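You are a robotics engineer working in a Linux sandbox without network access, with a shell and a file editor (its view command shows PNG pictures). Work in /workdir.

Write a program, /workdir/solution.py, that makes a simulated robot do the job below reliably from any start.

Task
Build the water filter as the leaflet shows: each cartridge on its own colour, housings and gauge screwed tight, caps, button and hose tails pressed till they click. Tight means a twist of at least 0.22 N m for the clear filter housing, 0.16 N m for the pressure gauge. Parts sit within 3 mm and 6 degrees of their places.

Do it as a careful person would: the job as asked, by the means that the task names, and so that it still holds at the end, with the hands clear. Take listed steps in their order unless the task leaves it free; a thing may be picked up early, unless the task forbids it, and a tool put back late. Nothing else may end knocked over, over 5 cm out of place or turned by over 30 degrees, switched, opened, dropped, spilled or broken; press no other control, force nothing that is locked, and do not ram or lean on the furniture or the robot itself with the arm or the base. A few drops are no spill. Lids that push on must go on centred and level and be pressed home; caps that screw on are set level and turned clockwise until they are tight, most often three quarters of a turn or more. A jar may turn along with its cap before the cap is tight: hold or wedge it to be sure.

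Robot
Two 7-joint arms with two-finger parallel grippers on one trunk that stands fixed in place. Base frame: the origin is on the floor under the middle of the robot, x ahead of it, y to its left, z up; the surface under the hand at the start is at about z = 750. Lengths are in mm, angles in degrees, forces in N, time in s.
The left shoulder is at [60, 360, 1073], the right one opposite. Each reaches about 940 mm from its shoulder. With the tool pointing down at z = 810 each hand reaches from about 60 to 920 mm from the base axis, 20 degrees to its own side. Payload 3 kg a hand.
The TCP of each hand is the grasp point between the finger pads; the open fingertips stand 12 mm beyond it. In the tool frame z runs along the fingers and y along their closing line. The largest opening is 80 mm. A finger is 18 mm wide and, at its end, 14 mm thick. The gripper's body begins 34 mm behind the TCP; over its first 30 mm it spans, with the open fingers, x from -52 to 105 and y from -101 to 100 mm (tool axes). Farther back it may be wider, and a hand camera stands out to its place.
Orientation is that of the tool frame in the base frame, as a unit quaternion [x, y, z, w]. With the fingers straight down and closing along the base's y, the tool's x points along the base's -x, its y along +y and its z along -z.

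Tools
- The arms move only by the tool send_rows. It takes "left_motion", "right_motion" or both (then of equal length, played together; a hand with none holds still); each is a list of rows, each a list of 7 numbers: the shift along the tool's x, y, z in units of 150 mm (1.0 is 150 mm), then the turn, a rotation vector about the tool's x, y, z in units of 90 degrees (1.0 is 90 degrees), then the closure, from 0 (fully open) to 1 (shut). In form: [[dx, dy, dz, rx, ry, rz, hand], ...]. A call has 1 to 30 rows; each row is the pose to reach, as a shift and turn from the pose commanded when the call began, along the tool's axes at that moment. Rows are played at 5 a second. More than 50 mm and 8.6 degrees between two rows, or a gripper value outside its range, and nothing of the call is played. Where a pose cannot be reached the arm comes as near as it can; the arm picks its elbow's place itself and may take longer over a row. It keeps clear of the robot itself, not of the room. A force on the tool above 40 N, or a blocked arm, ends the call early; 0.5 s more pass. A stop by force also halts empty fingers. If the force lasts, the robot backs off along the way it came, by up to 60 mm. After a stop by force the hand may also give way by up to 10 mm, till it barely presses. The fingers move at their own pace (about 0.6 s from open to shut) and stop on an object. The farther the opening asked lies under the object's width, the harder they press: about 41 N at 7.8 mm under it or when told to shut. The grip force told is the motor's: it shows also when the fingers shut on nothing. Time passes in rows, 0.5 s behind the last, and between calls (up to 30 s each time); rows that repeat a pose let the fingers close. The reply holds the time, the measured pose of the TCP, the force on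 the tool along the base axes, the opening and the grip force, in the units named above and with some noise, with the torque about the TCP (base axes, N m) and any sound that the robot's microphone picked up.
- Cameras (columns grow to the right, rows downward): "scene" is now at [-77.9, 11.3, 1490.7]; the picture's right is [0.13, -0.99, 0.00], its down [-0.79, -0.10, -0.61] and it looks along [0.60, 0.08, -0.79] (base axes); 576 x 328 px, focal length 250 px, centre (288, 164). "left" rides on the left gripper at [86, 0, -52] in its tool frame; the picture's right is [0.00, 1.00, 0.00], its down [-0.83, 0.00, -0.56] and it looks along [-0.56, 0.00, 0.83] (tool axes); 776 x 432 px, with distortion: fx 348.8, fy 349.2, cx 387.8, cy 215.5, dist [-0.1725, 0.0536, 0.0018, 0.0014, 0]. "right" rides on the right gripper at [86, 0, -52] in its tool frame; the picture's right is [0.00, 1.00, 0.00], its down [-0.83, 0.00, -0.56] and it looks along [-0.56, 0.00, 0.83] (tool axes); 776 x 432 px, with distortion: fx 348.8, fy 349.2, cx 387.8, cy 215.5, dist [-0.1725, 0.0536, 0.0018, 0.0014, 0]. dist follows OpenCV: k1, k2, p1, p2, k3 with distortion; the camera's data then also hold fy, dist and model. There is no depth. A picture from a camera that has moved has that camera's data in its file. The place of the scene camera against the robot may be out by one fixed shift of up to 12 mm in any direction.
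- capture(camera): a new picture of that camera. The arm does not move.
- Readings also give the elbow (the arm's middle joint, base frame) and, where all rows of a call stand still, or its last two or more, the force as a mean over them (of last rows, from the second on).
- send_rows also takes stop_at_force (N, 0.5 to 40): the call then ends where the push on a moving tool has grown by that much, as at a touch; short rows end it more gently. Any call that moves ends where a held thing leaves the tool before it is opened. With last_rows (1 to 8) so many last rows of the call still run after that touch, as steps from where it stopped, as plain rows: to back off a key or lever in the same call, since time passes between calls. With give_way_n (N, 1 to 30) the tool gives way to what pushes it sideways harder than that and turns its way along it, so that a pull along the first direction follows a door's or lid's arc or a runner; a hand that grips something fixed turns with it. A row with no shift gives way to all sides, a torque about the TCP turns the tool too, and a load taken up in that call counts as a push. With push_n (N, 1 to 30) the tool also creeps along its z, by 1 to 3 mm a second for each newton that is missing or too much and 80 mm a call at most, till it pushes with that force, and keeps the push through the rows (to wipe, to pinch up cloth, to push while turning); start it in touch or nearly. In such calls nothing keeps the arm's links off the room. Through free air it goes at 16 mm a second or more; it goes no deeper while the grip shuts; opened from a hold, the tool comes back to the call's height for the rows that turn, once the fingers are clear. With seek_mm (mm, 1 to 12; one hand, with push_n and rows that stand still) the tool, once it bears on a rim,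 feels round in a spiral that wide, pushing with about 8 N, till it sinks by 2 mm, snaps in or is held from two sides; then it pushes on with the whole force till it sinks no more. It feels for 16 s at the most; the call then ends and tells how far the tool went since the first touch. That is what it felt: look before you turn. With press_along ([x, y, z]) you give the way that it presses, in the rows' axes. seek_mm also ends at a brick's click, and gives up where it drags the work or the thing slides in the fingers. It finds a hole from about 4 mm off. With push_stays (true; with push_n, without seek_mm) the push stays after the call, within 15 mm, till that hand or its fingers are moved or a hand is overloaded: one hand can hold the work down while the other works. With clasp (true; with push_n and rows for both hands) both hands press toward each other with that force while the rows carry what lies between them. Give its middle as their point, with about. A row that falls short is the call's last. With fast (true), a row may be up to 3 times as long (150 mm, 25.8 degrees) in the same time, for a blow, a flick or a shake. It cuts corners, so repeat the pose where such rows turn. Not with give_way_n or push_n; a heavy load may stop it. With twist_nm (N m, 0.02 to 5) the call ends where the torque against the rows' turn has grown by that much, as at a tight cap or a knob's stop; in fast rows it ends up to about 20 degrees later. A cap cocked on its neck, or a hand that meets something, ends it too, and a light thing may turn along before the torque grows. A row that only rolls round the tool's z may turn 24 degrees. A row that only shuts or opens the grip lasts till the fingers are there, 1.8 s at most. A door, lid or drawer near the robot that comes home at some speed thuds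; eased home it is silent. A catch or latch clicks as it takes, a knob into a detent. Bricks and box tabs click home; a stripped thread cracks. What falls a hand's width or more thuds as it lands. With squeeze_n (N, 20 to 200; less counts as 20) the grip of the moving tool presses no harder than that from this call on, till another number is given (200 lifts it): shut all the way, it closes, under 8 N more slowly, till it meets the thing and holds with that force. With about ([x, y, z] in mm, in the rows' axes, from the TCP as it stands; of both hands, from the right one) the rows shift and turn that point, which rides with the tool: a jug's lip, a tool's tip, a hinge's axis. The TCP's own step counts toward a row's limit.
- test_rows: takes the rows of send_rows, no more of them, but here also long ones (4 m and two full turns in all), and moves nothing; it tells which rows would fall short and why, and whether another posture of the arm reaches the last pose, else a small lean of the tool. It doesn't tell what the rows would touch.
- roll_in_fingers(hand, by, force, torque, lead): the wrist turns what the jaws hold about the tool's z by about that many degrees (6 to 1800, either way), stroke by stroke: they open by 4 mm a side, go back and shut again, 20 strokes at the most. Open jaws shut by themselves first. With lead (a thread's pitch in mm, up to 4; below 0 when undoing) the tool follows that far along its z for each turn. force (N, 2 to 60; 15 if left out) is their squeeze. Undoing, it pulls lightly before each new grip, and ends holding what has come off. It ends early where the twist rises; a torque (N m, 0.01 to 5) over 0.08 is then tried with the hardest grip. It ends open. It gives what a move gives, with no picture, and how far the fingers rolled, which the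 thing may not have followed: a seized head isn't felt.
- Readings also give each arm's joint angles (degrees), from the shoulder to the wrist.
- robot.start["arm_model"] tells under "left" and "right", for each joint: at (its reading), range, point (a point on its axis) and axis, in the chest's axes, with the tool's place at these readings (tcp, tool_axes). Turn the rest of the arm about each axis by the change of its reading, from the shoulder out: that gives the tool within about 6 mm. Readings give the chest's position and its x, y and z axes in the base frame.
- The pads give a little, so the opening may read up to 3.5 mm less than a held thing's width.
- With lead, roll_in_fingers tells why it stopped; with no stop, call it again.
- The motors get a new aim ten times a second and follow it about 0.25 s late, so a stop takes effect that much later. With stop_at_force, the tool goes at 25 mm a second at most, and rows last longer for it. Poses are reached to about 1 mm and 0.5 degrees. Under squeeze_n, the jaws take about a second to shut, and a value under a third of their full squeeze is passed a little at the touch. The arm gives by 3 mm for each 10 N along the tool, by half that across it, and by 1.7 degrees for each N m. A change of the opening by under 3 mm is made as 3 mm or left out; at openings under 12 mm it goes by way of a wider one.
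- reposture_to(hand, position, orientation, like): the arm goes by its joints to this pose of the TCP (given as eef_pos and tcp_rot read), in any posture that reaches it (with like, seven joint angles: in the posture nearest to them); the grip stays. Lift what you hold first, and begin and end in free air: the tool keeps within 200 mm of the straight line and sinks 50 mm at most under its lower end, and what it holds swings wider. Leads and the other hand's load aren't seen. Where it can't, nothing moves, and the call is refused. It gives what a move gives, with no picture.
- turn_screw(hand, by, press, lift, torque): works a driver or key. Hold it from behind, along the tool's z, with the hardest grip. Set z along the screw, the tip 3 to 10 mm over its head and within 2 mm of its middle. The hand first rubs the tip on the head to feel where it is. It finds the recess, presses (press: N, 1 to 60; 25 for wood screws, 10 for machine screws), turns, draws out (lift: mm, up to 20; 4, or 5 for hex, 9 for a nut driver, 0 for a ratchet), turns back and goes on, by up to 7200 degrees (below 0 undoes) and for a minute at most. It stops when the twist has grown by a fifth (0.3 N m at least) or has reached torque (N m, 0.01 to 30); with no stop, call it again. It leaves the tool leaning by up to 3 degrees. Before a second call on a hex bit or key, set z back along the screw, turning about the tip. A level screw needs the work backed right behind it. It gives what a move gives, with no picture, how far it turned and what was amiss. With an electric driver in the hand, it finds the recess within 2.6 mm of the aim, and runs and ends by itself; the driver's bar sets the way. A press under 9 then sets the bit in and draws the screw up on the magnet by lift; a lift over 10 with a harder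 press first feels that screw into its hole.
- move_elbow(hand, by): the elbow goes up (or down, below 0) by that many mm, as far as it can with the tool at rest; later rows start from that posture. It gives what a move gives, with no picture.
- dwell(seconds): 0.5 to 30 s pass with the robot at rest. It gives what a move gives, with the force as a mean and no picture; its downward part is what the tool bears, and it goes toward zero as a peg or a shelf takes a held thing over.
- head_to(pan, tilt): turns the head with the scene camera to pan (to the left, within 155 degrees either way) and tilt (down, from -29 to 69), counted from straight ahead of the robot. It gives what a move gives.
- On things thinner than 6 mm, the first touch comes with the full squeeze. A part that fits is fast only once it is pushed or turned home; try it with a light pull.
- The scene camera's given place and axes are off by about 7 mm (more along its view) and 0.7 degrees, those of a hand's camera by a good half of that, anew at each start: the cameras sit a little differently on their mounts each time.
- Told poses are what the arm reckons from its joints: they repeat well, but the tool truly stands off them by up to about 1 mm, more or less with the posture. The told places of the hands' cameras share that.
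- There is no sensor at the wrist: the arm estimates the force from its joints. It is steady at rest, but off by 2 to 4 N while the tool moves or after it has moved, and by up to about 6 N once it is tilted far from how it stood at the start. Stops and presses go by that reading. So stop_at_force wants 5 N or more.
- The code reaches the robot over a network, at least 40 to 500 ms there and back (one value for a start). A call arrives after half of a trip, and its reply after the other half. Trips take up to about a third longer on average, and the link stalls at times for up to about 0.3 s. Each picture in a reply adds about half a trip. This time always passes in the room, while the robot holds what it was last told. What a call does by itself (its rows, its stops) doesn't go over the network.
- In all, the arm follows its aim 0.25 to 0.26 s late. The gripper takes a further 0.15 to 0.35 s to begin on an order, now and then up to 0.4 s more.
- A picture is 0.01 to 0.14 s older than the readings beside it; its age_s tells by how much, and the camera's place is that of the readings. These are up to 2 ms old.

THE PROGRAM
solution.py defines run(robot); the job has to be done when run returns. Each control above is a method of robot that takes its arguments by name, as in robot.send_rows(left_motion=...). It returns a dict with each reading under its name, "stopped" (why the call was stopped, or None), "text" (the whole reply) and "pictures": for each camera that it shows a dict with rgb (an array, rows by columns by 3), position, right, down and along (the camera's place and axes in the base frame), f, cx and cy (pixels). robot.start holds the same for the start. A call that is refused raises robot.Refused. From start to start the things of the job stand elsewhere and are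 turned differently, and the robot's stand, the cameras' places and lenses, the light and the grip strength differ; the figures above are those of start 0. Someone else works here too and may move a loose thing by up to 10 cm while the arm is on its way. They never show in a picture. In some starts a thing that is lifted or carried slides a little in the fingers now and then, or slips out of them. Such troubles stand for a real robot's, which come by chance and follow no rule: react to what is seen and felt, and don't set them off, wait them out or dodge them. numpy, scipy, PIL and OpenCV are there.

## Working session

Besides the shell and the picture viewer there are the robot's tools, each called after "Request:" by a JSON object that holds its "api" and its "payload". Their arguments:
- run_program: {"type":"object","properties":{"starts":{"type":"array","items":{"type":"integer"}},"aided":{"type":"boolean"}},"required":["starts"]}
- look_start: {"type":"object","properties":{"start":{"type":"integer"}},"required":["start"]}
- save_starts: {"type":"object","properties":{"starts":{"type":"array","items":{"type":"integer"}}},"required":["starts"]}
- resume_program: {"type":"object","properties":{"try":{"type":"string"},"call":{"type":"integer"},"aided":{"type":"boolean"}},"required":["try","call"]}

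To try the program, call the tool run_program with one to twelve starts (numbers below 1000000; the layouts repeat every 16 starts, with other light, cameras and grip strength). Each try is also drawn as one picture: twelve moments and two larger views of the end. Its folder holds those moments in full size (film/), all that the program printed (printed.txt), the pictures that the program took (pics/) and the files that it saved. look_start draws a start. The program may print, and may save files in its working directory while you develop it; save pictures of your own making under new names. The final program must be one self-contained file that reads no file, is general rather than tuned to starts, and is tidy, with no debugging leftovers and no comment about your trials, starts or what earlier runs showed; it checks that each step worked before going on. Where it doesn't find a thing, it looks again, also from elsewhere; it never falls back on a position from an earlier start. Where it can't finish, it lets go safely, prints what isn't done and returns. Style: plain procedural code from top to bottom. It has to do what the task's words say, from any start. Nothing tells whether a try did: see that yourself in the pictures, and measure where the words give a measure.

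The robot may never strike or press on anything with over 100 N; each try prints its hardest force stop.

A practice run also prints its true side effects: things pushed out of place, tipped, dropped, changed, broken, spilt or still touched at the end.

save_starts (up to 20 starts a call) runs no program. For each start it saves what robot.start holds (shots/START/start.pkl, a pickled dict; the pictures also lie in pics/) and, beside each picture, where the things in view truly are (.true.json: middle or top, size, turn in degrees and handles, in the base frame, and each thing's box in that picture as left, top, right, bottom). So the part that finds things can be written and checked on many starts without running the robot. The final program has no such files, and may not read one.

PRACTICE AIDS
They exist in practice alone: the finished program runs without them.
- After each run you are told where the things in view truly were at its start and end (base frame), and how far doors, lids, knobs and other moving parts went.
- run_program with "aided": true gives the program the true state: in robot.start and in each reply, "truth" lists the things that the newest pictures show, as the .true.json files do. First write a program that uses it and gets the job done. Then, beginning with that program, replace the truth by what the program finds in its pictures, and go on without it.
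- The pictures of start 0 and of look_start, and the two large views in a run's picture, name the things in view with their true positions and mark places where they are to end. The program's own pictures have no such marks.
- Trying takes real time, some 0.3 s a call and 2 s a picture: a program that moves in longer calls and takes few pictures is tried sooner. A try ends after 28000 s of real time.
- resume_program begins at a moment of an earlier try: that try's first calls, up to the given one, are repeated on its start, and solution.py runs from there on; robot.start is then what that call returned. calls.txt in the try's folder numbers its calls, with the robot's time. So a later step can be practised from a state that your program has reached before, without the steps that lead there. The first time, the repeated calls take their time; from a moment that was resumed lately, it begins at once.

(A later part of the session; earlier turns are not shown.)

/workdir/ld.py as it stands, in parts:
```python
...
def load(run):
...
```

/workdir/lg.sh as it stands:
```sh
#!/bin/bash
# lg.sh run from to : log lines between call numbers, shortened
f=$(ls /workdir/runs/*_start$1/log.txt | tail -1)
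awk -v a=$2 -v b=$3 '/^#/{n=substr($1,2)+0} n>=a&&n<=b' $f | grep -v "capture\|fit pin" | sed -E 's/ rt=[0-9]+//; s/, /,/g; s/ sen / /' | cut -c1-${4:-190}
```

```bash
cd /workdir; cat t61.py; cat ld.py; python3 - <<'E'
import pickle,glob,re
for run in ('024_start206','026_start222','027_start238'):
    fs=sorted(glob.glob(f'runs/{run}/cap/*.pkl'),key=lambda f:int(re.findall(r'(\d+)\.pkl',f)[0]))
    print(run)
    for f in fs[:45]:
        d=pickle.load(open(f,'rb'))
        hs=[(t['centre']) for t in d['truth'] or [] if 'housing' in t['name']]
        if hs: print(d['n'],d['cam'],d['r']['clock'],hs)
E
```

```text
# unintended displacements of loose parts, from the truth in the captures
from t31 import *
import re
def one(run):
    L=open(f'runs/{run}/log.txt').read().split('\n');plans=[]
    for l in L:
        m=re.match(r'PLAN #(\d+) t=\S+ \S+ (\w+) (\w+) (\w+) (\[.*\])',l)
        if m: plans.append((int(m[1]),m[4],np.array(eval(m[5])),m[2][0]+m[3][0]))
    first=plans[0][0];known=[];out=[]
    for n in caps(run):
        T=pickle.load(open(f'runs/{run}/cap/{n}.pkl','rb'))['truth'] or []
        T=[(k,np.array(t['centre'])) for t in T for k,nm in NM.items() if nm in t['name'] and k!='base']
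        if n<=first:
            for k,c in T:
                if not any(k==a['k'] and np.linalg.norm(c-a['c'])<4 for a in known): known.append(dict(k=k,c=c,last=n,done=False))
            continue
        for a in known:
            if a['done']: continue
            if any(pn<n and pk==a['k'] and np.linalg.norm(pp-a['c'])<12 for pn,pk,pp,_ in plans): a['done']=True;continue
            same=[c for k,c in T if k==a['k']]
            if any(np.linalg.norm(c-a['c'])<2.5 for c in same): a['last']=n;continue
            near=[c for c in same if np.linalg.norm(c-a['c'])<30 and not any(b is not a and b['k']==a['k'] and np.linalg.norm(b['c']-c)<3 for b in known)]
            if near:
                out.append(f"{a['k']}{a['c'].astype(int).tolist()} by {np.linalg.norm(near[0]-a['c']):.0f} in #{a['last']}-{n} during "+','.join(f'{pk}:{u}' for i,(pn,pk,pp,u) in enumerate(plans) if pn<n and (i+1==len(plans) or plans[i+1][0]>=a['last'])));a['c']=near[0];a['last']=n
    return run,out
if __name__=='__main__':
    for r,o in pmap(one,[os.path.basename(d) for d in sorted(glob.glob(f'runs/{sys.argv[1]}_start*'))]):
        if o: print(r[-3:],f'L{int(r[-3:])%16}',' | '.join(o))
import os;os.environ['OMP_NUM_THREADS']=os.environ['OPENBLAS_NUM_THREADS']='1'
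import pickle,time,sys,glob
exec(''.join(open(f).read() for f in sorted(glob.glob('/workdir/src/[a-y]_*.py'))))
cv2.setNumThreads(0);np.set_printoptions(precision=2,suppress=True,linewidth=170)
def say(*a): print(*[round(x,2) if isinstance(x,float) else x for x in a])
MOUNT=(np.array([86.4,0,-52.1]),np.array([[0,1,0],[-.827,0,-.5622],[-.5622,0,.827]]).T)
def load(run):
    d=pickle.load(open(glob.glob(f'/workdir/runs/{run}')[-1]+'/pics.pkl','rb'))
    st=d['start']
    S.clear()
    S.update(reading=st,aim={},gap={h:80. for h in HANDS},chest=np.array(st['chest position']),arms={h:{k:np.array(v) for k,v in st['arm_model'][h].items()} for h in HANDS},fix={},gain={},things=[],leaflet=[],lost=set(),failed=[],mount={h:MOUNT for h in HANDS})
    for h in HANDS: S['arms'][h]['axis']=unit(S['arms'][h]['axis'])
    V=[];T={}
    for e in d['pics']:
        S['reading']=e['r']
        v=make_view(e['pic'],e['cam'] if e['cam']!='scene' else None);v['n']=e['n'];v['r']=e['r'];V.append(v)
        for t in e['truth'] or []: T[(t['name'],tuple(t['centre']))]=t
    return V,list(T.values()),d
import os
def survey_of(run,V): return [v for v in V if v['hand'] and v['gap']>70][:10 if run[:3]=='006' else 14]
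def loadc(run):
    V,T,d=load(run);f='/workdir/v/fix_'+run.replace('*','')+'.pkl'
    if os.path.exists(f): S['fix'],S['pts']=pickle.load(open(f,'rb'))
    else:
        S['pts']=calibrate(survey_of(run,V));pickle.dump((S['fix'],S['pts']),open(f,'wb'))
    for v in V:
        if v['hand']: correct(v,S['fix'][v['hand']])
    return V,T,d
KN={'blue':'base','red':'ring','white':'white','black':'black','orange':'orange','brass':'tail','yellow':'button','pressure':'gauge','green':'cap','clear':'housing'}
def truth_things(T):
    out=[]
    for t in T:
        k=KN.get(t['name'].split()[0])
        if k is None or not any(w in t['name'] for w in('filter','seal','cartr','tail','button','gauge','end cap')) or 'board' in t['name']: continue
        h=66 if k=='base' else height_of(k)
        th=new_thing(k,np.array(t['centre'])-[0,0,h/2],turn(UP,t['yaw']+(90 if k=='base' else 0)-0));th['t']=t
        if k=='base': th['rot']=turn(UP,t['yaw'])
        out.append(th)
    return out
exec(open('/workdir/ov.py').read())

NEW=[f'017_start{n}' for n in (96,97,98,100,102,103,109,111)]
OLD=[f'006_start{n}' for n in range(48,64)]
def loadt(run):
    V,T,d=loadc(run);S['things'],S['gain']=pickle.load(open(f'/workdir/v/things_{run}.pkl','rb'));find_leaflet(S['pts']);return V,T,d
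def tilt(t): return angle_between(t['rot'][:,2],UP)
def true_of(g,TT):
    c=[t for t in TT if t['kind']==g['kind']]
    return min(c,key=lambda t:np.linalg.norm(np.array(t['t']['centre'])-middle(g)))['t'] if c else None
def pmap(f,L):
    import multiprocessing as mp
    with mp.Pool(2) as p: return p.map(f,L,1)

def rundir(s): return sorted(glob.glob(f'/workdir/runs/*_start{s}/cap' if '_' not in str(s) else f'/workdir/runs/{s}/cap'))[-1][:-4]
def capture(s,n,state=True):
    """view of capture n of start s, with S as it was then"""
    d=pickle.load(open(f'{rundir(s)}/cap/{n}.pkl','rb'))
    if state: S.update(d['S']); S.update(aim={},busy=d['cam'],clicked=False,spot=None);S['lost']=S.get('lost') or set();S['failed']=S.get('failed') or [];S['failures']=0
    keep=S.get('reading'); S['reading']=d['r']
    d['pic']['rgb']=cv2.imdecode(d['pic']['rgb'],1)
    v=make_view(d['pic'],d['cam']);v['n']=n;v['truth']=d['truth'] or [];v['r']=d['r']
    if not state and keep: S['reading']=keep
    return v
def caps(s): return sorted(int(os.path.basename(f)[:-4]) for f in glob.glob(f'{rundir(s)}/cap/*.pkl'))
def nearest(kind,p): return min(things_of(kind),key=lambda t:np.linalg.norm(middle(t)-p))
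def true_near(v,thing):
    nm={"base": "filter base", "ring": "sealing ring", "white": "white sed", "black": "black carbon", "orange": "orange resin", "tail": "hose tail", "button": "button", "gauge": "gauge", "cap": "end cap", "housing": "housing"}[thing['kind']]
    c=[t for t in v['truth'] if nm in t['name']]
    return min(c,key=lambda t:np.linalg.norm(middle(thing)-t['centre'])) if c else None
note_fit=note_stock=note_height=note_plan=note_trouble=lambda *a:None
024_start206
4 left 8.7 [[308.0, 307.0, 785.0], [465.0, 343.0, 785.0], [623.0, 379.0, 777.0]]
6 left 12.5 [[308.0, 307.0, 785.0], [465.0, 343.0, 785.0], [623.0, 379.0, 777.0]]
8 left 15.6 [[308.0, 307.0, 785.0], [465.0, 343.0, 785.0]]
10 left 20.1 [[308.0, 307.0, 785.0], [465.0, 343.0, 785.0]]
12 left 25.2 [[308.0, 307.0, 785.0], [465.0, 343.0, 785.0]]
14 left 28.5 [[308.0, 307.0, 785.0], [465.0, 343.0, 785.0]]
16 left 32.0 [[308.0, 307.0, 785.0], [465.0, 343.0, 785.0], [623.0, 379.0, 777.0]]
18 left 35.6 [[308.0, 307.0, 785.0], [465.0, 343.0, 785.0], [623.0, 379.0, 777.0]]
21 right 43.6 [[308.0, 307.0, 785.0], [465.0, 343.0, 785.0], [623.0, 379.0, 777.0]]
23 right 47.4 [[308.0, 307.0, 785.0], [465.0, 343.0, 785.0], [623.0, 379.0, 777.0]]
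25 right 50.5 [[308.0, 307.0, 785.0], [465.0, 343.0, 785.0], [623.0, 379.0, 777.0]]
27 right 55.0 [[308.0, 307.0, 785.0], [465.0, 343.0, 785.0], [623.0, 379.0, 777.0]]
29 right 60.6 [[308.0, 307.0, 785.0], [465.0, 343.0, 785.0]]
31 right 64.3 [[308.0, 307.0, 785.0], [465.0, 343.0, 785.0]]
33 right 67.8 [[308.0, 307.0, 785.0], [465.0, 343.0, 785.0], [623.0, 379.0, 777.0]]
35 right 71.4 [[308.0, 307.0, 785.0], [465.0, 343.0, 785.0], [623.0, 379.0, 777.0]]
37 right 107.6 [[308.0, 307.0, 785.0], [465.0, 343.0, 785.0]]
40 right 112.9 [[308.0, 307.0, 785.0], [465.0, 343.0, 785.0]]
43 right 119.4 [[308.0, 307.0, 785.0], [465.0, 343.0, 785.0]]
45 right 122.3 [[308.0, 307.0, 785.0], [465.0, 343.0, 785.0]]
53 right 139.2 [[322.0, 300.0, 784.0], [482.0, 352.0, 785.0]]
56 right 144.5 [[322.0, 300.0, 784.0], [482.0, 352.0, 785.0], [623.0, 379.0, 777.0]]
61 left 159.9 [[322.0, 300.0, 784.0], [482.0, 352.0, 785.0]]
63 left 162.2 [[322.0, 300.0, 784.0], [482.0, 352.0, 785.0]]
68 left 171.3 [[322.0, 300.0, 784.0], [482.0, 352.0, 785.0]]
73 left 188.8 [[322.0, 300.0, 784.0], [482.0, 352.0, 785.0]]
75 left 191.7 [[322.0, 300.0, 784.0], [482.0, 352.0, 785.0]]
90 left 218.4 [[322.0, 300.0, 784.0], [482.0, 352.0, 785.0], [623.0, 379.0, 777.0]]
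93 left 223.7 [[322.0, 300.0, 784.0], [482.0, 352.0, 785.0], [623.0, 379.0, 777.0]]
101 left 243.2 [[322.0, 300.0, 784.0], [482.0, 352.0, 785.0]]
104 left 248.5 [[322.0, 300.0, 784.0], [482.0, 352.0, 785.0], [623.0, 379.0, 777.0]]
109 right 266.4 [[322.0, 300.0, 784.0], [482.0, 352.0, 785.0]]
111 right 268.8 [[322.0, 300.0, 784.0], [482.0, 352.0, 785.0]]
116 right 278.0 [[322.0, 300.0, 784.0], [482.0, 352.0, 785.0]]
121 right 292.2 [[322.0, 300.0, 784.0], [482.0, 352.0, 785.0]]
123 right 295.3 [[322.0, 300.0, 784.0], [482.0, 352.0, 785.0], [623.0, 379.0, 777.0]]
139 right 322.9 [[322.0, 300.0, 784.0], [482.0, 352.0, 785.0], [623.0, 379.0, 777.0]]
142 right 328.8 [[322.0, 300.0, 784.0], [482.0, 352.0, 785.0], [623.0, 379.0, 777.0]]
145 right 334.0 [[322.0, 300.0, 784.0], [482.0, 352.0, 785.0]]
147 right 337.0 [[322.0, 300.0, 784.0], [482.0, 352.0, 785.0]]
209 right 464.8 [[323.0, 300.0, 784.0], [482.0, 352.0, 785.0]]
211 right 472.2 [[323.0, 300.0, 784.0], [482.0, 352.0, 785.0], [626.0, 380.0, 777.0]]
215 right 479.3 [[323.0, 300.0, 784.0], [482.0, 352.0, 785.0], [626.0, 380.0, 777.0]]
218 right 486.5 [[323.0, 300.0, 784.0], [482.0, 352.0, 785.0]]
220 right 489.8 [[323.0, 300.0, 784.0], [482.0, 352.0, 785.0], [626.0, 380.0, 777.0]]
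026_start222
4 left 9.6 [[308.0, 308.0, 785.0], [465.0, 343.0, 785.0], [623.0, 379.0, 777.0]]
6 left 13.3 [[308.0, 308.0, 785.0], [465.0, 343.0, 785.0], [623.0, 379.0, 777.0]]
8 left 16.4 [[308.0, 308.0, 785.0], [465.0, 343.0, 785.0]]
10 left 20.8 [[308.0, 308.0, 785.0], [465.0, 343.0, 785.0]]
12 left 25.9 [[308.0, 308.0, 785.0], [465.0, 343.0, 785.0]]
14 left 29.2 [[308.0, 308.0, 785.0], [465.0, 343.0, 785.0]]
16 left 32.6 [[308.0, 308.0, 785.0], [465.0, 343.0, 785.0], [623.0, 379.0, 777.0]]
18 left 36.0 [[308.0, 308.0, 785.0], [465.0, 343.0, 785.0], [623.0, 379.0, 777.0]]
21 right 44.1 [[308.0, 308.0, 785.0], [465.0, 343.0, 785.0], [623.0, 379.0, 777.0]]
23 right 47.8 [[308.0, 308.0, 785.0], [465.0, 343.0, 785.0], [623.0, 379.0, 777.0]]
25 right 50.8 [[308.0, 308.0, 785.0], [465.0, 343.0, 785.0], [623.0, 379.0, 777.0]]
27 right 55.2 [[308.0, 308.0, 785.0], [465.0, 343.0, 785.0], [623.0, 379.0, 777.0]]
29 right 60.7 [[308.0, 308.0, 785.0], [465.0, 343.0, 785.0]]
31 right 64.3 [[308.0, 308.0, 785.0], [465.0, 343.0, 785.0]]
33 right 67.8 [[308.0, 308.0, 785.0], [465.0, 343.0, 785.0], [623.0, 379.0, 777.0]]
35 right 71.1 [[308.0, 308.0, 785.0], [465.0, 343.0, 785.0], [623.0, 379.0, 777.0]]
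38 left 109.6 [[308.0, 308.0, 785.0], [465.0, 343.0, 785.0], [623.0, 379.0, 777.0]]
40 left 113.3 [[308.0, 308.0, 785.0], [465.0, 343.0, 785.0], [623.0, 379.0, 777.0]]
42 left 116.3 [[308.0, 308.0, 785.0], [465.0, 343.0, 785.0], [623.0, 379.0, 777.0]]
44 left 120.8 [[308.0, 308.0, 785.0], [465.0, 343.0, 785.0], [623.0, 379.0, 777.0]]
46 left 126.1 [[308.0, 308.0, 785.0], [465.0, 343.0, 785.0]]
48 left 129.7 [[308.0, 308.0, 785.0], [465.0, 343.0, 785.0]]
50 left 133.3 [[308.0, 308.0, 785.0], [465.0, 343.0, 785.0], [623.0, 379.0, 777.0]]
52 left 136.8 [[308.0, 308.0, 785.0], [465.0, 343.0, 785.0], [623.0, 379.0, 777.0]]
55 right 144.8 [[308.0, 308.0, 785.0], [465.0, 343.0, 785.0]]
57 right 148.5 [[308.0, 308.0, 785.0], [465.0, 343.0, 785.0], [623.0, 379.0, 777.0]]
59 right 151.8 [[308.0, 308.0, 785.0], [465.0, 343.0, 785.0]]
61 right 156.3 [[308.0, 308.0, 785.0], [465.0, 343.0, 785.0]]
63 right 162.0 [[308.0, 308.0, 785.0], [465.0, 343.0, 785.0]]
65 right 165.6 [[308.0, 308.0, 785.0], [465.0, 343.0, 785.0]]
67 right 169.3 [[308.0, 308.0, 785.0], [465.0, 343.0, 785.0]]
69 right 172.8 [[308.0, 308.0, 785.0], [465.0, 343.0, 785.0], [623.0, 379.0, 777.0]]
71 right 199.6 [[308.0, 308.0, 785.0], [465.0, 343.0, 785.0]]
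73 right 204.6 [[308.0, 308.0, 785.0], [465.0, 343.0, 785.0]]
76 right 209.8 [[308.0, 308.0, 785.0], [465.0, 343.0, 785.0], [623.0, 379.0, 777.0]]
79 right 216.2 [[308.0, 308.0, 785.0], [465.0, 343.0, 785.0]]
81 right 219.1 [[308.0, 308.0, 785.0], [465.0, 343.0, 785.0]]
89 right 236.2 [[322.0, 300.0, 784.0], [480.0, 351.0, 785.0], [623.0, 379.0, 777.0]]
92 right 241.4 [[322.0, 300.0, 784.0], [480.0, 351.0, 785.0], [623.0, 379.0, 777.0]]
97 left 257.0 [[322.0, 300.0, 784.0], [480.0, 351.0, 785.0]]
99 left 259.2 [[322.0, 300.0, 784.0], [480.0, 351.0, 785.0]]
104 left 267.9 [[322.0, 300.0, 784.0], [480.0, 351.0, 785.0]]
108 left 285.4 [[322.0, 300.0, 784.0], [480.0, 351.0, 785.0]]
110 left 288.2 [[322.0, 300.0, 784.0], [480.0, 351.0, 785.0]]
126 left 320.4 [[322.0, 300.0, 784.0], [480.0, 351.0, 785.0], [623.0, 379.0, 777.0]]
027_start238
4 left 10.8 [[308.0, 308.0, 785.0], [465.0, 343.0, 785.0]]
6 left 15.5 [[308.0, 308.0, 785.0], [465.0, 343.0, 785.0]]
8 left 19.6 [[308.0, 308.0, 785.0], [465.0, 343.0, 785.0]]
10 left 25.1 [[308.0, 308.0, 785.0], [465.0, 343.0, 785.0]]
12 left 31.2 [[308.0, 308.0, 785.0], [465.0, 343.0, 785.0]]
14 left 35.5 [[308.0, 308.0, 785.0], [465.0, 343.0, 785.0]]
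16 left 40.0 [[308.0, 308.0, 785.0], [465.0, 343.0, 785.0]]
18 left 44.5 [[308.0, 308.0, 785.0], [465.0, 343.0, 785.0]]
21 right 54.2 [[308.0, 308.0, 785.0], [465.0, 343.0, 785.0]]
23 right 58.9 [[308.0, 308.0, 785.0], [465.0, 343.0, 785.0]]
25 right 63.0 [[308.0, 308.0, 785.0], [465.0, 343.0, 785.0]]
27 right 68.5 [[308.0, 308.0, 785.0], [465.0, 343.0, 785.0]]
29 right 75.0 [[308.0, 308.0, 785.0], [465.0, 343.0, 785.0]]
31 right 79.6 [[308.0, 308.0, 785.0], [465.0, 343.0, 785.0]]
33 right 84.1 [[308.0, 308.0, 785.0], [465.0, 343.0, 785.0]]
35 right 88.7 [[308.0, 308.0, 785.0], [465.0, 343.0, 785.0]]
37 right 126.0 [[309.0, 307.0, 785.0], [465.0, 343.0, 785.0]]
39 right 128.8 [[322.0, 300.0, 784.0], [480.0, 351.0, 785.0]]
42 right 136.7 [[322.0, 300.0, 784.0], [480.0, 351.0, 785.0]]
44 right 141.7 [[322.0, 300.0, 784.0], [480.0, 351.0, 785.0]]
46 right 147.2 [[322.0, 300.0, 784.0], [480.0, 351.0, 785.0]]
49 right 161.7 [[322.0, 300.0, 784.0], [480.0, 351.0, 785.0]]
52 right 168.6 [[322.0, 300.0, 784.0], [480.0, 351.0, 785.0]]
55 right 176.2 [[322.0, 300.0, 784.0], [480.0, 351.0, 785.0]]
57 right 180.2 [[322.0, 300.0, 784.0], [480.0, 351.0, 785.0]]
65 right 200.8 [[322.0, 300.0, 784.0], [480.0, 351.0, 785.0]]
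68 right 207.4 [[322.0, 300.0, 784.0], [480.0, 351.0, 785.0]]
73 left 229.6 [[322.0, 300.0, 784.0], [480.0, 351.0, 785.0]]
75 left 232.9 [[322.0, 300.0, 784.0], [480.0, 351.0, 785.0]]
80 left 243.7 [[322.0, 300.0, 784.0], [480.0, 351.0, 785.0]]
85 left 263.3 [[322.0, 300.0, 784.0], [480.0, 351.0, 785.0]]
87 left 267.3 [[322.0, 300.0, 784.0], [480.0, 351.0, 785.0]]
103 left 305.9 [[322.0, 300.0, 784.0], [481.0, 351.0, 785.0]]
106 left 312.6 [[322.0, 300.0, 784.0], [481.0, 351.0, 785.0]]
114 left 335.3 [[322.0, 300.0, 784.0], [481.0, 351.0, 785.0]]
117 left 341.9 [[322.0, 300.0, 784.0], [481.0, 351.0, 785.0]]
122 right 361.8 [[322.0, 300.0, 784.0], [481.0, 351.0, 785.0]]
124 right 365.1 [[322.0, 300.0, 784.0], [481.0, 351.0, 785.0]]
129 right 376.2 [[322.0, 300.0, 784.0], [481.0, 351.0, 785.0]]
134 right 392.3 [[322.0, 300.0, 784.0], [481.0, 351.0, 785.0]]
136 right 396.4 [[322.0, 300.0, 784.0], [481.0, 351.0, 785.0]]
152 right 436.8 [[322.0, 300.0, 784.0], [481.0, 351.0, 785.0]]
154 right 443.5 [[322.0, 300.0, 784.0], [481.0, 351.0, 785.0]]
156 right 450.5 [[322.0, 300.0, 784.0], [481.0, 351.0, 785.0]]
159 right 457.6 [[329.0, 287.0, 785.0], [481.0, 351.0, 785.0]]
```

```bash
cd /workdir; ./lg.sh 238 125 200 200 | grep -v "fit base\|fit cap\|fit ring" | cut -c1-330
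```

```text
#125 t=370.4 stop_=7 R16 [432.0 -2.7 1024.6] F[0.4 -0.5 1.4] T-0.14 o26.0 q3=39 q7=-60 
#126 t=372.2 squee=200 R1 [431.7 -2.8 1024.8] F[-0.2 -1.0 2.3] T-0.13 o9.6 q3=39 q7=-60 
#127 t=373.8 squee=200 L1 [431.3 -0.6 999.3] F[-1.2 0.6 -1.9] T-0.36 o33.0 q3=57 q7=-174 
#128 t=376.2  L7 [400.1 101.5 974.9] F[0.8 1.0 -1.5] T-0.67 o33.0 q3=50 q7=-175 
  fit tail right 0.59/10 moved [0.5,-0.2,0.2] 0.5d ERR[-0.1 -0.1 0.3] tilt 4/3
#130 t=384.2  L30 [300.7 580.8 1118.9] F[-0.4 0.2 0.0] T0.01 o33.0 q3=34 q7=-68 
#131 t=385.8  L3 [301.4 580.3 1119.5] F[-0.4 -0.2 0.8] T0.0 o33.0 q3=34 q7=-68 
#132 rep t=388.3  L0 [299.8 579.8 1119.9] F[-1.2 -0.5 1.1] T-0.13 o33.0 q3=-1 q7=-42 
#133 t=392.3  R14 [436.9 -47.3 861.3] F[0.1 -0.2 1.2] T-0.1 o9.6 q3=32 q7=-55 
  fit tail right 0.44/5 moved [0.0,-0.1,-0.0] 0.1d 5 -3 -5 -9 ERR[0.4 0.2 0.8] tilt 0/1
#135 t=396.4 stop_=7 R9 [437.4 -46.0 835.1] F[-0.1 0.1 2.3] T0.05 o9.6 q3=31 q7=-51 
  fit tail right 0.31/1 moved [0.0,-0.1,-0.2] 0.0d 1 -5 -7 -10 ERR[0.9 -0.5 0.4] tilt 0/2
#137 t=400.1 stop_=7 R10 [437.2 -46.3 827.3] F[-0.9 -1.3 -0.3] T0.0 o9.6 q3=30 q7=-50 STOP row 8 (right hand): F changed by as much as was asked; cp now lies on the row's line,as far along as the tool
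#138 t=401.9 stop_=7 R6 [437.2 -45.8 827.3] F[1.2 -2.4 0.7] T0.04 o9.6 q3=30 q7=-50 STOP row 4 (right hand): F changed by as much as was asked; cp now lies on the row's line,as far along as the tool
  height tail 38.27 aside [0.0,-0.1,-0.0] clicked False
#139 t=411.1 push_=9 seek_=4 R5 [435.7 -47.1 820.1] F[1.2 1.3 2.3] T-0.02 o9.6 q3=28 q7=-48 STOP row 5 (right hand): it sank and bears again,or is held from two sides; cp is now the measured one the r
  height tail 31.08 aside [-0.8,-0.9,0.0] clicked False
#140 t=413.0 push_=9 R5 [436.2 -46.9 819.9] F[0.6 0.4 8.8] T-0.02 o9.6 q3=28 q7=-48 
  height tail 30.88 aside [-0.3,-0.7,0.0] clicked False
#141 t=415.0 push_=15 R5 [436.4 -46.8 819.9] F[0.1 -0.9 14.0] T-0.03 o9.6 q3=28 q7=-48 
  height tail 30.88 aside [-0.1,-0.6,0.0] clicked False
#142 t=417.1  R2 [436.0 -47.3 820.2] F[0.3 -1.4 2.6] T-0.04 o18.7 q3=28 q7=-48 
#143 t=418.5  R2 [437.0 -46.8 820.9] F[-0.2 -0.6 0.1] T-0.06 o18.7 q3=29 q7=-49 
#144 t=420.3 squee=200 R1 [437.1 -46.8 821.0] F[-0.1 -2.0 1.9] T-0.06 o9.6 q3=29 q7=-49 
#145 t=422.3 push_=15 R5 [437.2 -46.6 820.8] F[-3.7 -3.7 13.3] T-0.08 o9.6 q3=29 q7=-49 
  height tail 31.3 aside [-0.5,-0.0,0.0] clicked False
#146 t=424.3 push_=22 R5 [437.2 -46.2 820.6] F[-5.6 -5.3 21.1] T-0.09 o9.6 q3=29 q7=-49 
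  height tail 31.1 aside [-0.6,0.4,0.0] clicked False
#147 t=426.3 push_=27 R5 [436.6 -46.4 818.4] F[-6.8 -4.1 25.1] T-0.07 o9.9 q3=28 q7=-49  heard: snap
  height tail 28.9 aside [-1.1,0.3,0.0] clicked True
#148 t=428.1  R2 [436.8 -46.1 820.3] F[0.3 -1.9 1.0] T-0.1 o21.8 q3=29 q7=-49 
#149 t=430.3 stop_=7 R6 [437.0 -46.2 847.3] F[0.4 -0.6 -0.4] T-0.36 o21.8 q3=32 q7=-53 
#150 t=431.9  R3 [437.3 -46.6 880.7] F[-0.6 -2.3 1.5] T-0.12 o21.8 q3=36 q7=-57 
PLAN #150 t=431.9 gauge>gauge: right end gauge [342.0,206.0,772.0] tilt 0 cost 21 mount
#151 t=436.8  R15 [343.5 206.1 842.8] F[0.2 -0.3 0.5] T-0.05 o51.7 q3=31 q7=-9 
  fit gauge  0.35/4 moved [2.3,2.7,0.4] 10.0d ERR[0.3 1.6 -0.3] tilt 10/0
PLAN #152 t=436.8 gauge>gauge: right other housing [307.0,306.0,785.0] tilt 90 cost 33 STAGE
#153 t=443.5  R16 [288.7 270.9 844.1] F[-2.2 0.1 3.6] T0.0 o68.9 q3=24 q7=39 
  fit housing  0.58/31 moved [13.9,-6.8,0.3] 0.2d ERR[-0.4 -0.6 0.8] tilt 90/90
PLAN #154 t=443.5 gauge>gauge: right other housing [322.0,299.0,785.0] tilt 90 cost 44 STAGE
#155 t=450.5  R17 [338.4 329.3 845.2] F[1.7 -0.7 2.4] T0.01 o78.8 q3=30 q7=-10 
  fit housing  0.21/-7 moved [1.1,0.5,0.4] 0.6d ERR[0.2 0.2 0.7] tilt 91/90
#157 t=455.6 stop_=7 R16 [339.2 330.7 784.2] F[0.4 -2.0 3.3] T0.04 o78.8 q3=28 q7=-10 
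#158 t=457.6 squee=200 R1 [337.7 330.6 785.0] F[-3.4 -1.5 2.7] T-0.12 o57.7 q3=28 q7=-10 
  fit housing right 0.00/-6 moved [-0.0,-0.0,0.3] 0.2d ERR[4.2 9.5 -0.2] tilt 91/90
#160 t=460.5 stop_=7 R5 [338.2 331.0 804.3] F[0.4 0.6 0.7] T-0.12 o56.2 q3=28 q7=-10 
#161 t=468.5  R30 [518.2 -220.1 822.2] F[1.2 -0.5 -0.2] T-0.09 o56.2 q3=24 q7=-41 
#162 t=471.5  R10 [511.8 -383.6 803.4] F[2.2 0.5 0.6] T-0.1 o56.2 q3=17 q7=-51 
#163 t=474.7 stop_=7 R11 [511.8 -383.7 778.9] F[-0.2 -1.1 0.0] T-0.09 o56.2 q3=14 q7=-48 
#164 t=476.5  R2 [512.0 -383.6 778.5] F[1.0 -1.5 2.9] T-0.11 o68.1 q3=14 q7=-49 
#165 t=478.7 stop_=7 R6 [512.4 -383.6 804.9] F[-0.4 -0.2 1.5] T-0.12 o68.1 q3=18 q7=-52 
#166 t=480.2  R3 [511.6 -383.6 838.6] F[1.1 0.3 -0.8] T-0.27 o68.1 q3=22 q7=-56 
PLAN #166 t=480.2 gauge>gauge: right other gauge [343.0,207.0,772.0] tilt 10 cost 57 STAGE
#167 t=486.9  R25 [334.3 199.1 839.7] F[1.6 0.5 1.6] T-0.24 o52.3 q3=36 q7=60 
  fit gauge  0.02/-11 moved [1.7,-1.6,0.0] 1.2d ERR[-29.7 19.0 -5.3] tilt 9/90
#169 t=489.6  R4 [334.1 199.7 919.9] F[-0.3 -1.4 -0.8] T-0.09 o52.3 q3=43 q7=53 
  fit gauge  0.01/-13 moved [1.2,-0.3,0.0] 0.5d ERR[-30.4 20.2 -5.3] tilt 10/90
TROUBLE #170 the gauge is not where it was
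#171 t=493.6 stop_=7 R11 [327.0 194.1 968.8] F[-0.1 -2.5 1.0] T-0.22 o52.3 q3=48 q7=49 
#172 t=497.4  R12 [307.2 197.5 1006.0] F[2.3 0.1 -0.3] T-0.29 o80.1 q3=50 q7=58 
#174 t=502.7  R17 [343.6 168.8 1005.8] F[-0.6 -1.1 2.1] T-0.06 o80.1 q3=57 q7=-7 
#176 t=508.0  R17 [380.1 196.9 1005.7] F[0.4 -0.9 1.2] T-0.21 o80.1 q3=67 q7=-72 
  fit orange  0.91/158 moved [0.4,0.2,0.1] 0.1d ERR[0.4 -0.1 -0.1] tilt 0/0
  fit housing  0.43/35 moved [15.5,8.1,0.7] 1.0d ERR[-1.6 -0.5 1.6] tilt 89/90
  fit white  0.76/92 moved [0.2,0.4,0.4] 0.3d ERR[0.1 -0.1 0.3] tilt 0/0
  fit gauge  0.01/-25 moved [0.6,-0.7,0.0] 0.6d ERR[-30.9 19.9 -5.3] tilt 10/90
STOCK base[480 60 790]t0s0.78; ring[440 -250 772]t0s0.81; ring[532 -250 772]t0s0.82; ring[348 -250 772]t0s0.80; cap[299 -166 764]t0s0.75; cap[291 -108 762]t34s0.79; cap[563 -132 764]t0s0.76; orange[38
PLAN #177 t=508.0 gauge>gauge: right other gauge [375.0,185.0,777.0] tilt 89 cost 87 STAGE
#178 t=523.3  R16 [389.4 167.7 842.3] F[-0.4 -0.7 1.6] T0.04 o52.0 q3=57 q7=-47 
  fit gauge  0.49/13 moved [0.1,0.3,-0.1] 0.4d ERR[0.6 -0.4 -0.3] tilt 90/90
#180 t=528.4 stop_=7 R16 [379.4 182.0 784.8] F[1.3 -0.2 1.3] T-0.08 o52.0 q3=50 q7=-45 
#181 t=530.5 squee=200 R1 [379.5 181.9 784.8] F[1.7 0.1 1.5] T-0.08 o39.0 q3=50 q7=-45 
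  fit gauge right 0.25/2 moved [0.2,0.1,0.4] 1.0d ERR[2.3 0.5 -0.1] tilt 90/90
#183 t=533.4 stop_=7 R5 [379.9 181.8 804.6] F[1.0 -0.9 -0.7] T-0.16 o39.0 q3=53 q7=-45 
#184 t=539.3  R21 [317.7 159.8 801.7] F[-1.1 -0.5 -0.1] T-0.1 o39.0 q3=40 q7=-39 
#185 t=542.9 stop_=7 R12 [335.0 160.0 784.9] F[-0.9 -1.4 0.9] T0.03 o39.0 q3=38 q7=-39 STOP row 12 (right hand): F changed by as much as was asked; cp now lies on the row's line,as far along as the to
#186 t=545.1  R2 [334.9 159.9 784.9] F[-1.3 -1.3 1.0] T0.01 o51.2 q3=38 q7=-39 
#187 t=547.5 stop_=7 R7 [316.8 159.8 804.1] F[0.1 -2.0 -1.6] T-0.16 o51.2 q3=40 q7=-39 
#188 t=549.1  R3 [293.0 159.7 828.4] F[0.7 -3.1 -1.5] T0.05 o51.2 q3=42 q7=-40 
PLAN #188 t=549.1 gauge>gauge: right other gauge [339.0,160.0,774.0] tilt 57 cost 61 STAGE
#189 t=552.4  R29 [306.1 160.2 838.0] F[-1.1 -2.5 -0.8] T-0.12 o51.2 q3=44 q7=-26  right hand out of reach,approached as far as the arm can: row 8 (row 8: the arm would meet the other arm; short by 12
#190 t=553.6  R9 [305.8 160.2 837.8] F[-1.1 -2.6 -0.8] T-0.12 o51.2 q3=44 q7=-26  right hand out of reach,approached as far as the arm can: row 1 (row 1: the arm would meet the other arm; short by 22.
#191 t=554.8  R9 [305.8 160.2 837.9] F[-1.2 -2.5 -0.8] T-0.12 o51.2 q3=44 q7=-26  right hand out of reach,approached as far as the arm can: row 1 (row 1: the arm would meet the other arm; short by 22.
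#192 t=556.0  R8 [305.9 160.2 837.8] F[-1.2 -2.7 -0.9] T-0.11 o51.2 q3=44 q7=-26  right hand out of reach,approached as far as the arm can: row 1 (row 1: the arm would meet the other arm; short by 24.
#193 rep t=558.9  R0 [479.8 -300.3 1029.4] F[1.3 0.0 -1.4] T-0.22 o51.2 q3=1 q7=8 
#194 t=564.2  R21 [353.2 164.6 844.6] F[0.0 0.4 2.0] T-0.08 o51.2 q3=22 q7=45 
  fit gauge  0.04/-5 moved [-0.6,-2.3,0.4] 11.2d ERR[-5.5 -3.3 -0.1] tilt 58/60
#196 t=566.9  R4 [353.0 164.7 924.8] F[2.2 -2.0 0.6] T-0.34 o51.2 q3=24 q7=43 
  fit gauge  0.08/-7 moved [-0.7,2.3,-0.0] 0.9d ERR[-5.4 -1.7 -0.2] tilt 57/60
TROUBLE #197 the gauge is not where it was
#198 t=570.9 stop_=7 R11 [360.2 167.5 973.6] F[0.3 -0.2 0.9] T-0.22 o51.2 q3=25 q7=42 
#199 t=573.5  R7 [303.2 150.4 1005.9] F[2.1 -0.1 1.7] T-0.09 o80.1 q3=28 q7=45 
```

```bash
cd /workdir; cat pm2.py; cat ov.py; python3 pm2.py 2 1.0 238:152,154,156,159,168,173
```

```text
# pm2.py cols scale start:n start:n ... -> v/a.png montage of whole captures
from ld import *
cols,sc=int(sys.argv[1]),float(sys.argv[2]);ims=[]
for a in sys.argv[3:]:
    s,ns=a.split(':')
    for n in ns.split(','):
        n=min(caps(s),key=lambda c:abs(c-int(n)));v=capture(s,n);im=(255*(v['rgb']/255.)**.8).astype(np.uint8)[...,::-1]
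        im=cv2.resize(im,None,fx=sc,fy=sc,interpolation=cv2.INTER_AREA if sc<1 else cv2.INTER_CUBIC);cv2.putText(im,f'{s} {n}',(2,12),0,.45,(0,255,255),1);ims.append(im)
sheet(ims,cols)
# overlay helper: crops round things with the model's visible edges
def crop(view,group,size=230,draw=True,margin=1.15,txt='',span=None,up=True):
    th=group[0];c=middle(th);far=np.linalg.norm(c-view['eye'])
    r=span or (150 if th['kind']=='base' else np.hypot(height_of(th['kind'])/2,max(t[2] for t in SHAPES[th['kind']])))*margin
    # re-projected virtual pinhole camera looking straight at the thing
    z=unit(c-view['eye']); x=np.cross(z,UP) if abs(z[2])<.995 else view['axes'][:,0]; A=frame(z,x)
    g=(np.arange(size)-size/2+.5)/size*2*r; X,Y=np.meshgrid(g,g)
    P=c+X[...,None]*A[:,0]+Y[...,None]*A[:,1]
    px=project(view,P).astype(np.float32)
    im=cv2.remap(view['rgb'],px,None,cv2.INTER_CUBIC)
    im=(255*(im/255.)**.75).astype(np.uint8)[...,::-1].copy()
    if draw:
        try:
            pts,nor,col,sh=outline(view,th,others(th,view))
            q=(pts-view['eye'])@A; uv=q[:,:2]/q[:,2:]*far/(2*r)*size+size/2-.5
            for u,k in zip(uv,sh): cv2.circle(im,(int(u[0]*16),int(u[1]*16)),12,(255,255,0) if k else (255,0,255),-1,cv2.LINE_AA,4)
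        except Exception as e: print(e)
    cv2.putText(im,txt or f"{th['kind']} {far:.0f}",(2,11),0,.38,(0,255,255),1)
    return im
def sheet(ims,cols,f='v/a.png'):
    ims=list(ims)
    while len(ims)%cols: ims.append(np.zeros_like(ims[0]))
    cv2.imwrite('/workdir/'+f,np.vstack([np.hstack(ims[i:i+cols]) for i in range(0,len(ims),cols)]))
def diag(view,th,size=320,margin=1.3,txt=''):
    """overlay: green = found edge, red = not found; short line to the measured edge"""
    im=crop(view,[th],size,draw=False,margin=margin,txt=txt or f"{th['kind']} {th.get('score',0):.2f}/{th.get('evidence',0):.0f}")
    c=middle(th);far=np.linalg.norm(c-view['eye']);r=150 if th['kind']=='base' else np.hypot(height_of(th['kind'])/2,max(t[2] for t in SHAPES[th['kind']]))*margin
    z=unit(c-view['eye']); x=np.cross(z,UP) if abs(z[2])<.995 else view['axes'][:,0]; A=frame(z,x)
    pts,nor,col,sh=outline(view,th,others(th,view))
    if not len(pts): return im
    out,scale,worth=measure(view,pts,nor,col,sh,2)
    def uv(P): q=(P-view['eye'])@A; return q[:,:2]/q[:,2:]*far/(2*r)*size+size/2-.5
    for a,b,w,k in zip(uv(pts),uv(pts+nor*out[:,None]),worth,sh):
        w=min(w*1.3,1);colr=(255*int(k),int(255*w),int(255*(1-w)))
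        cv2.circle(im,(int(a[0]*16),int(a[1]*16)),22,colr,-1,cv2.LINE_AA,4);cv2.line(im,(int(a[0]*16),int(a[1]*16)),(int(b[0]*16),int(b[1]*16)),colr,1,cv2.LINE_AA,4)
    return im
```

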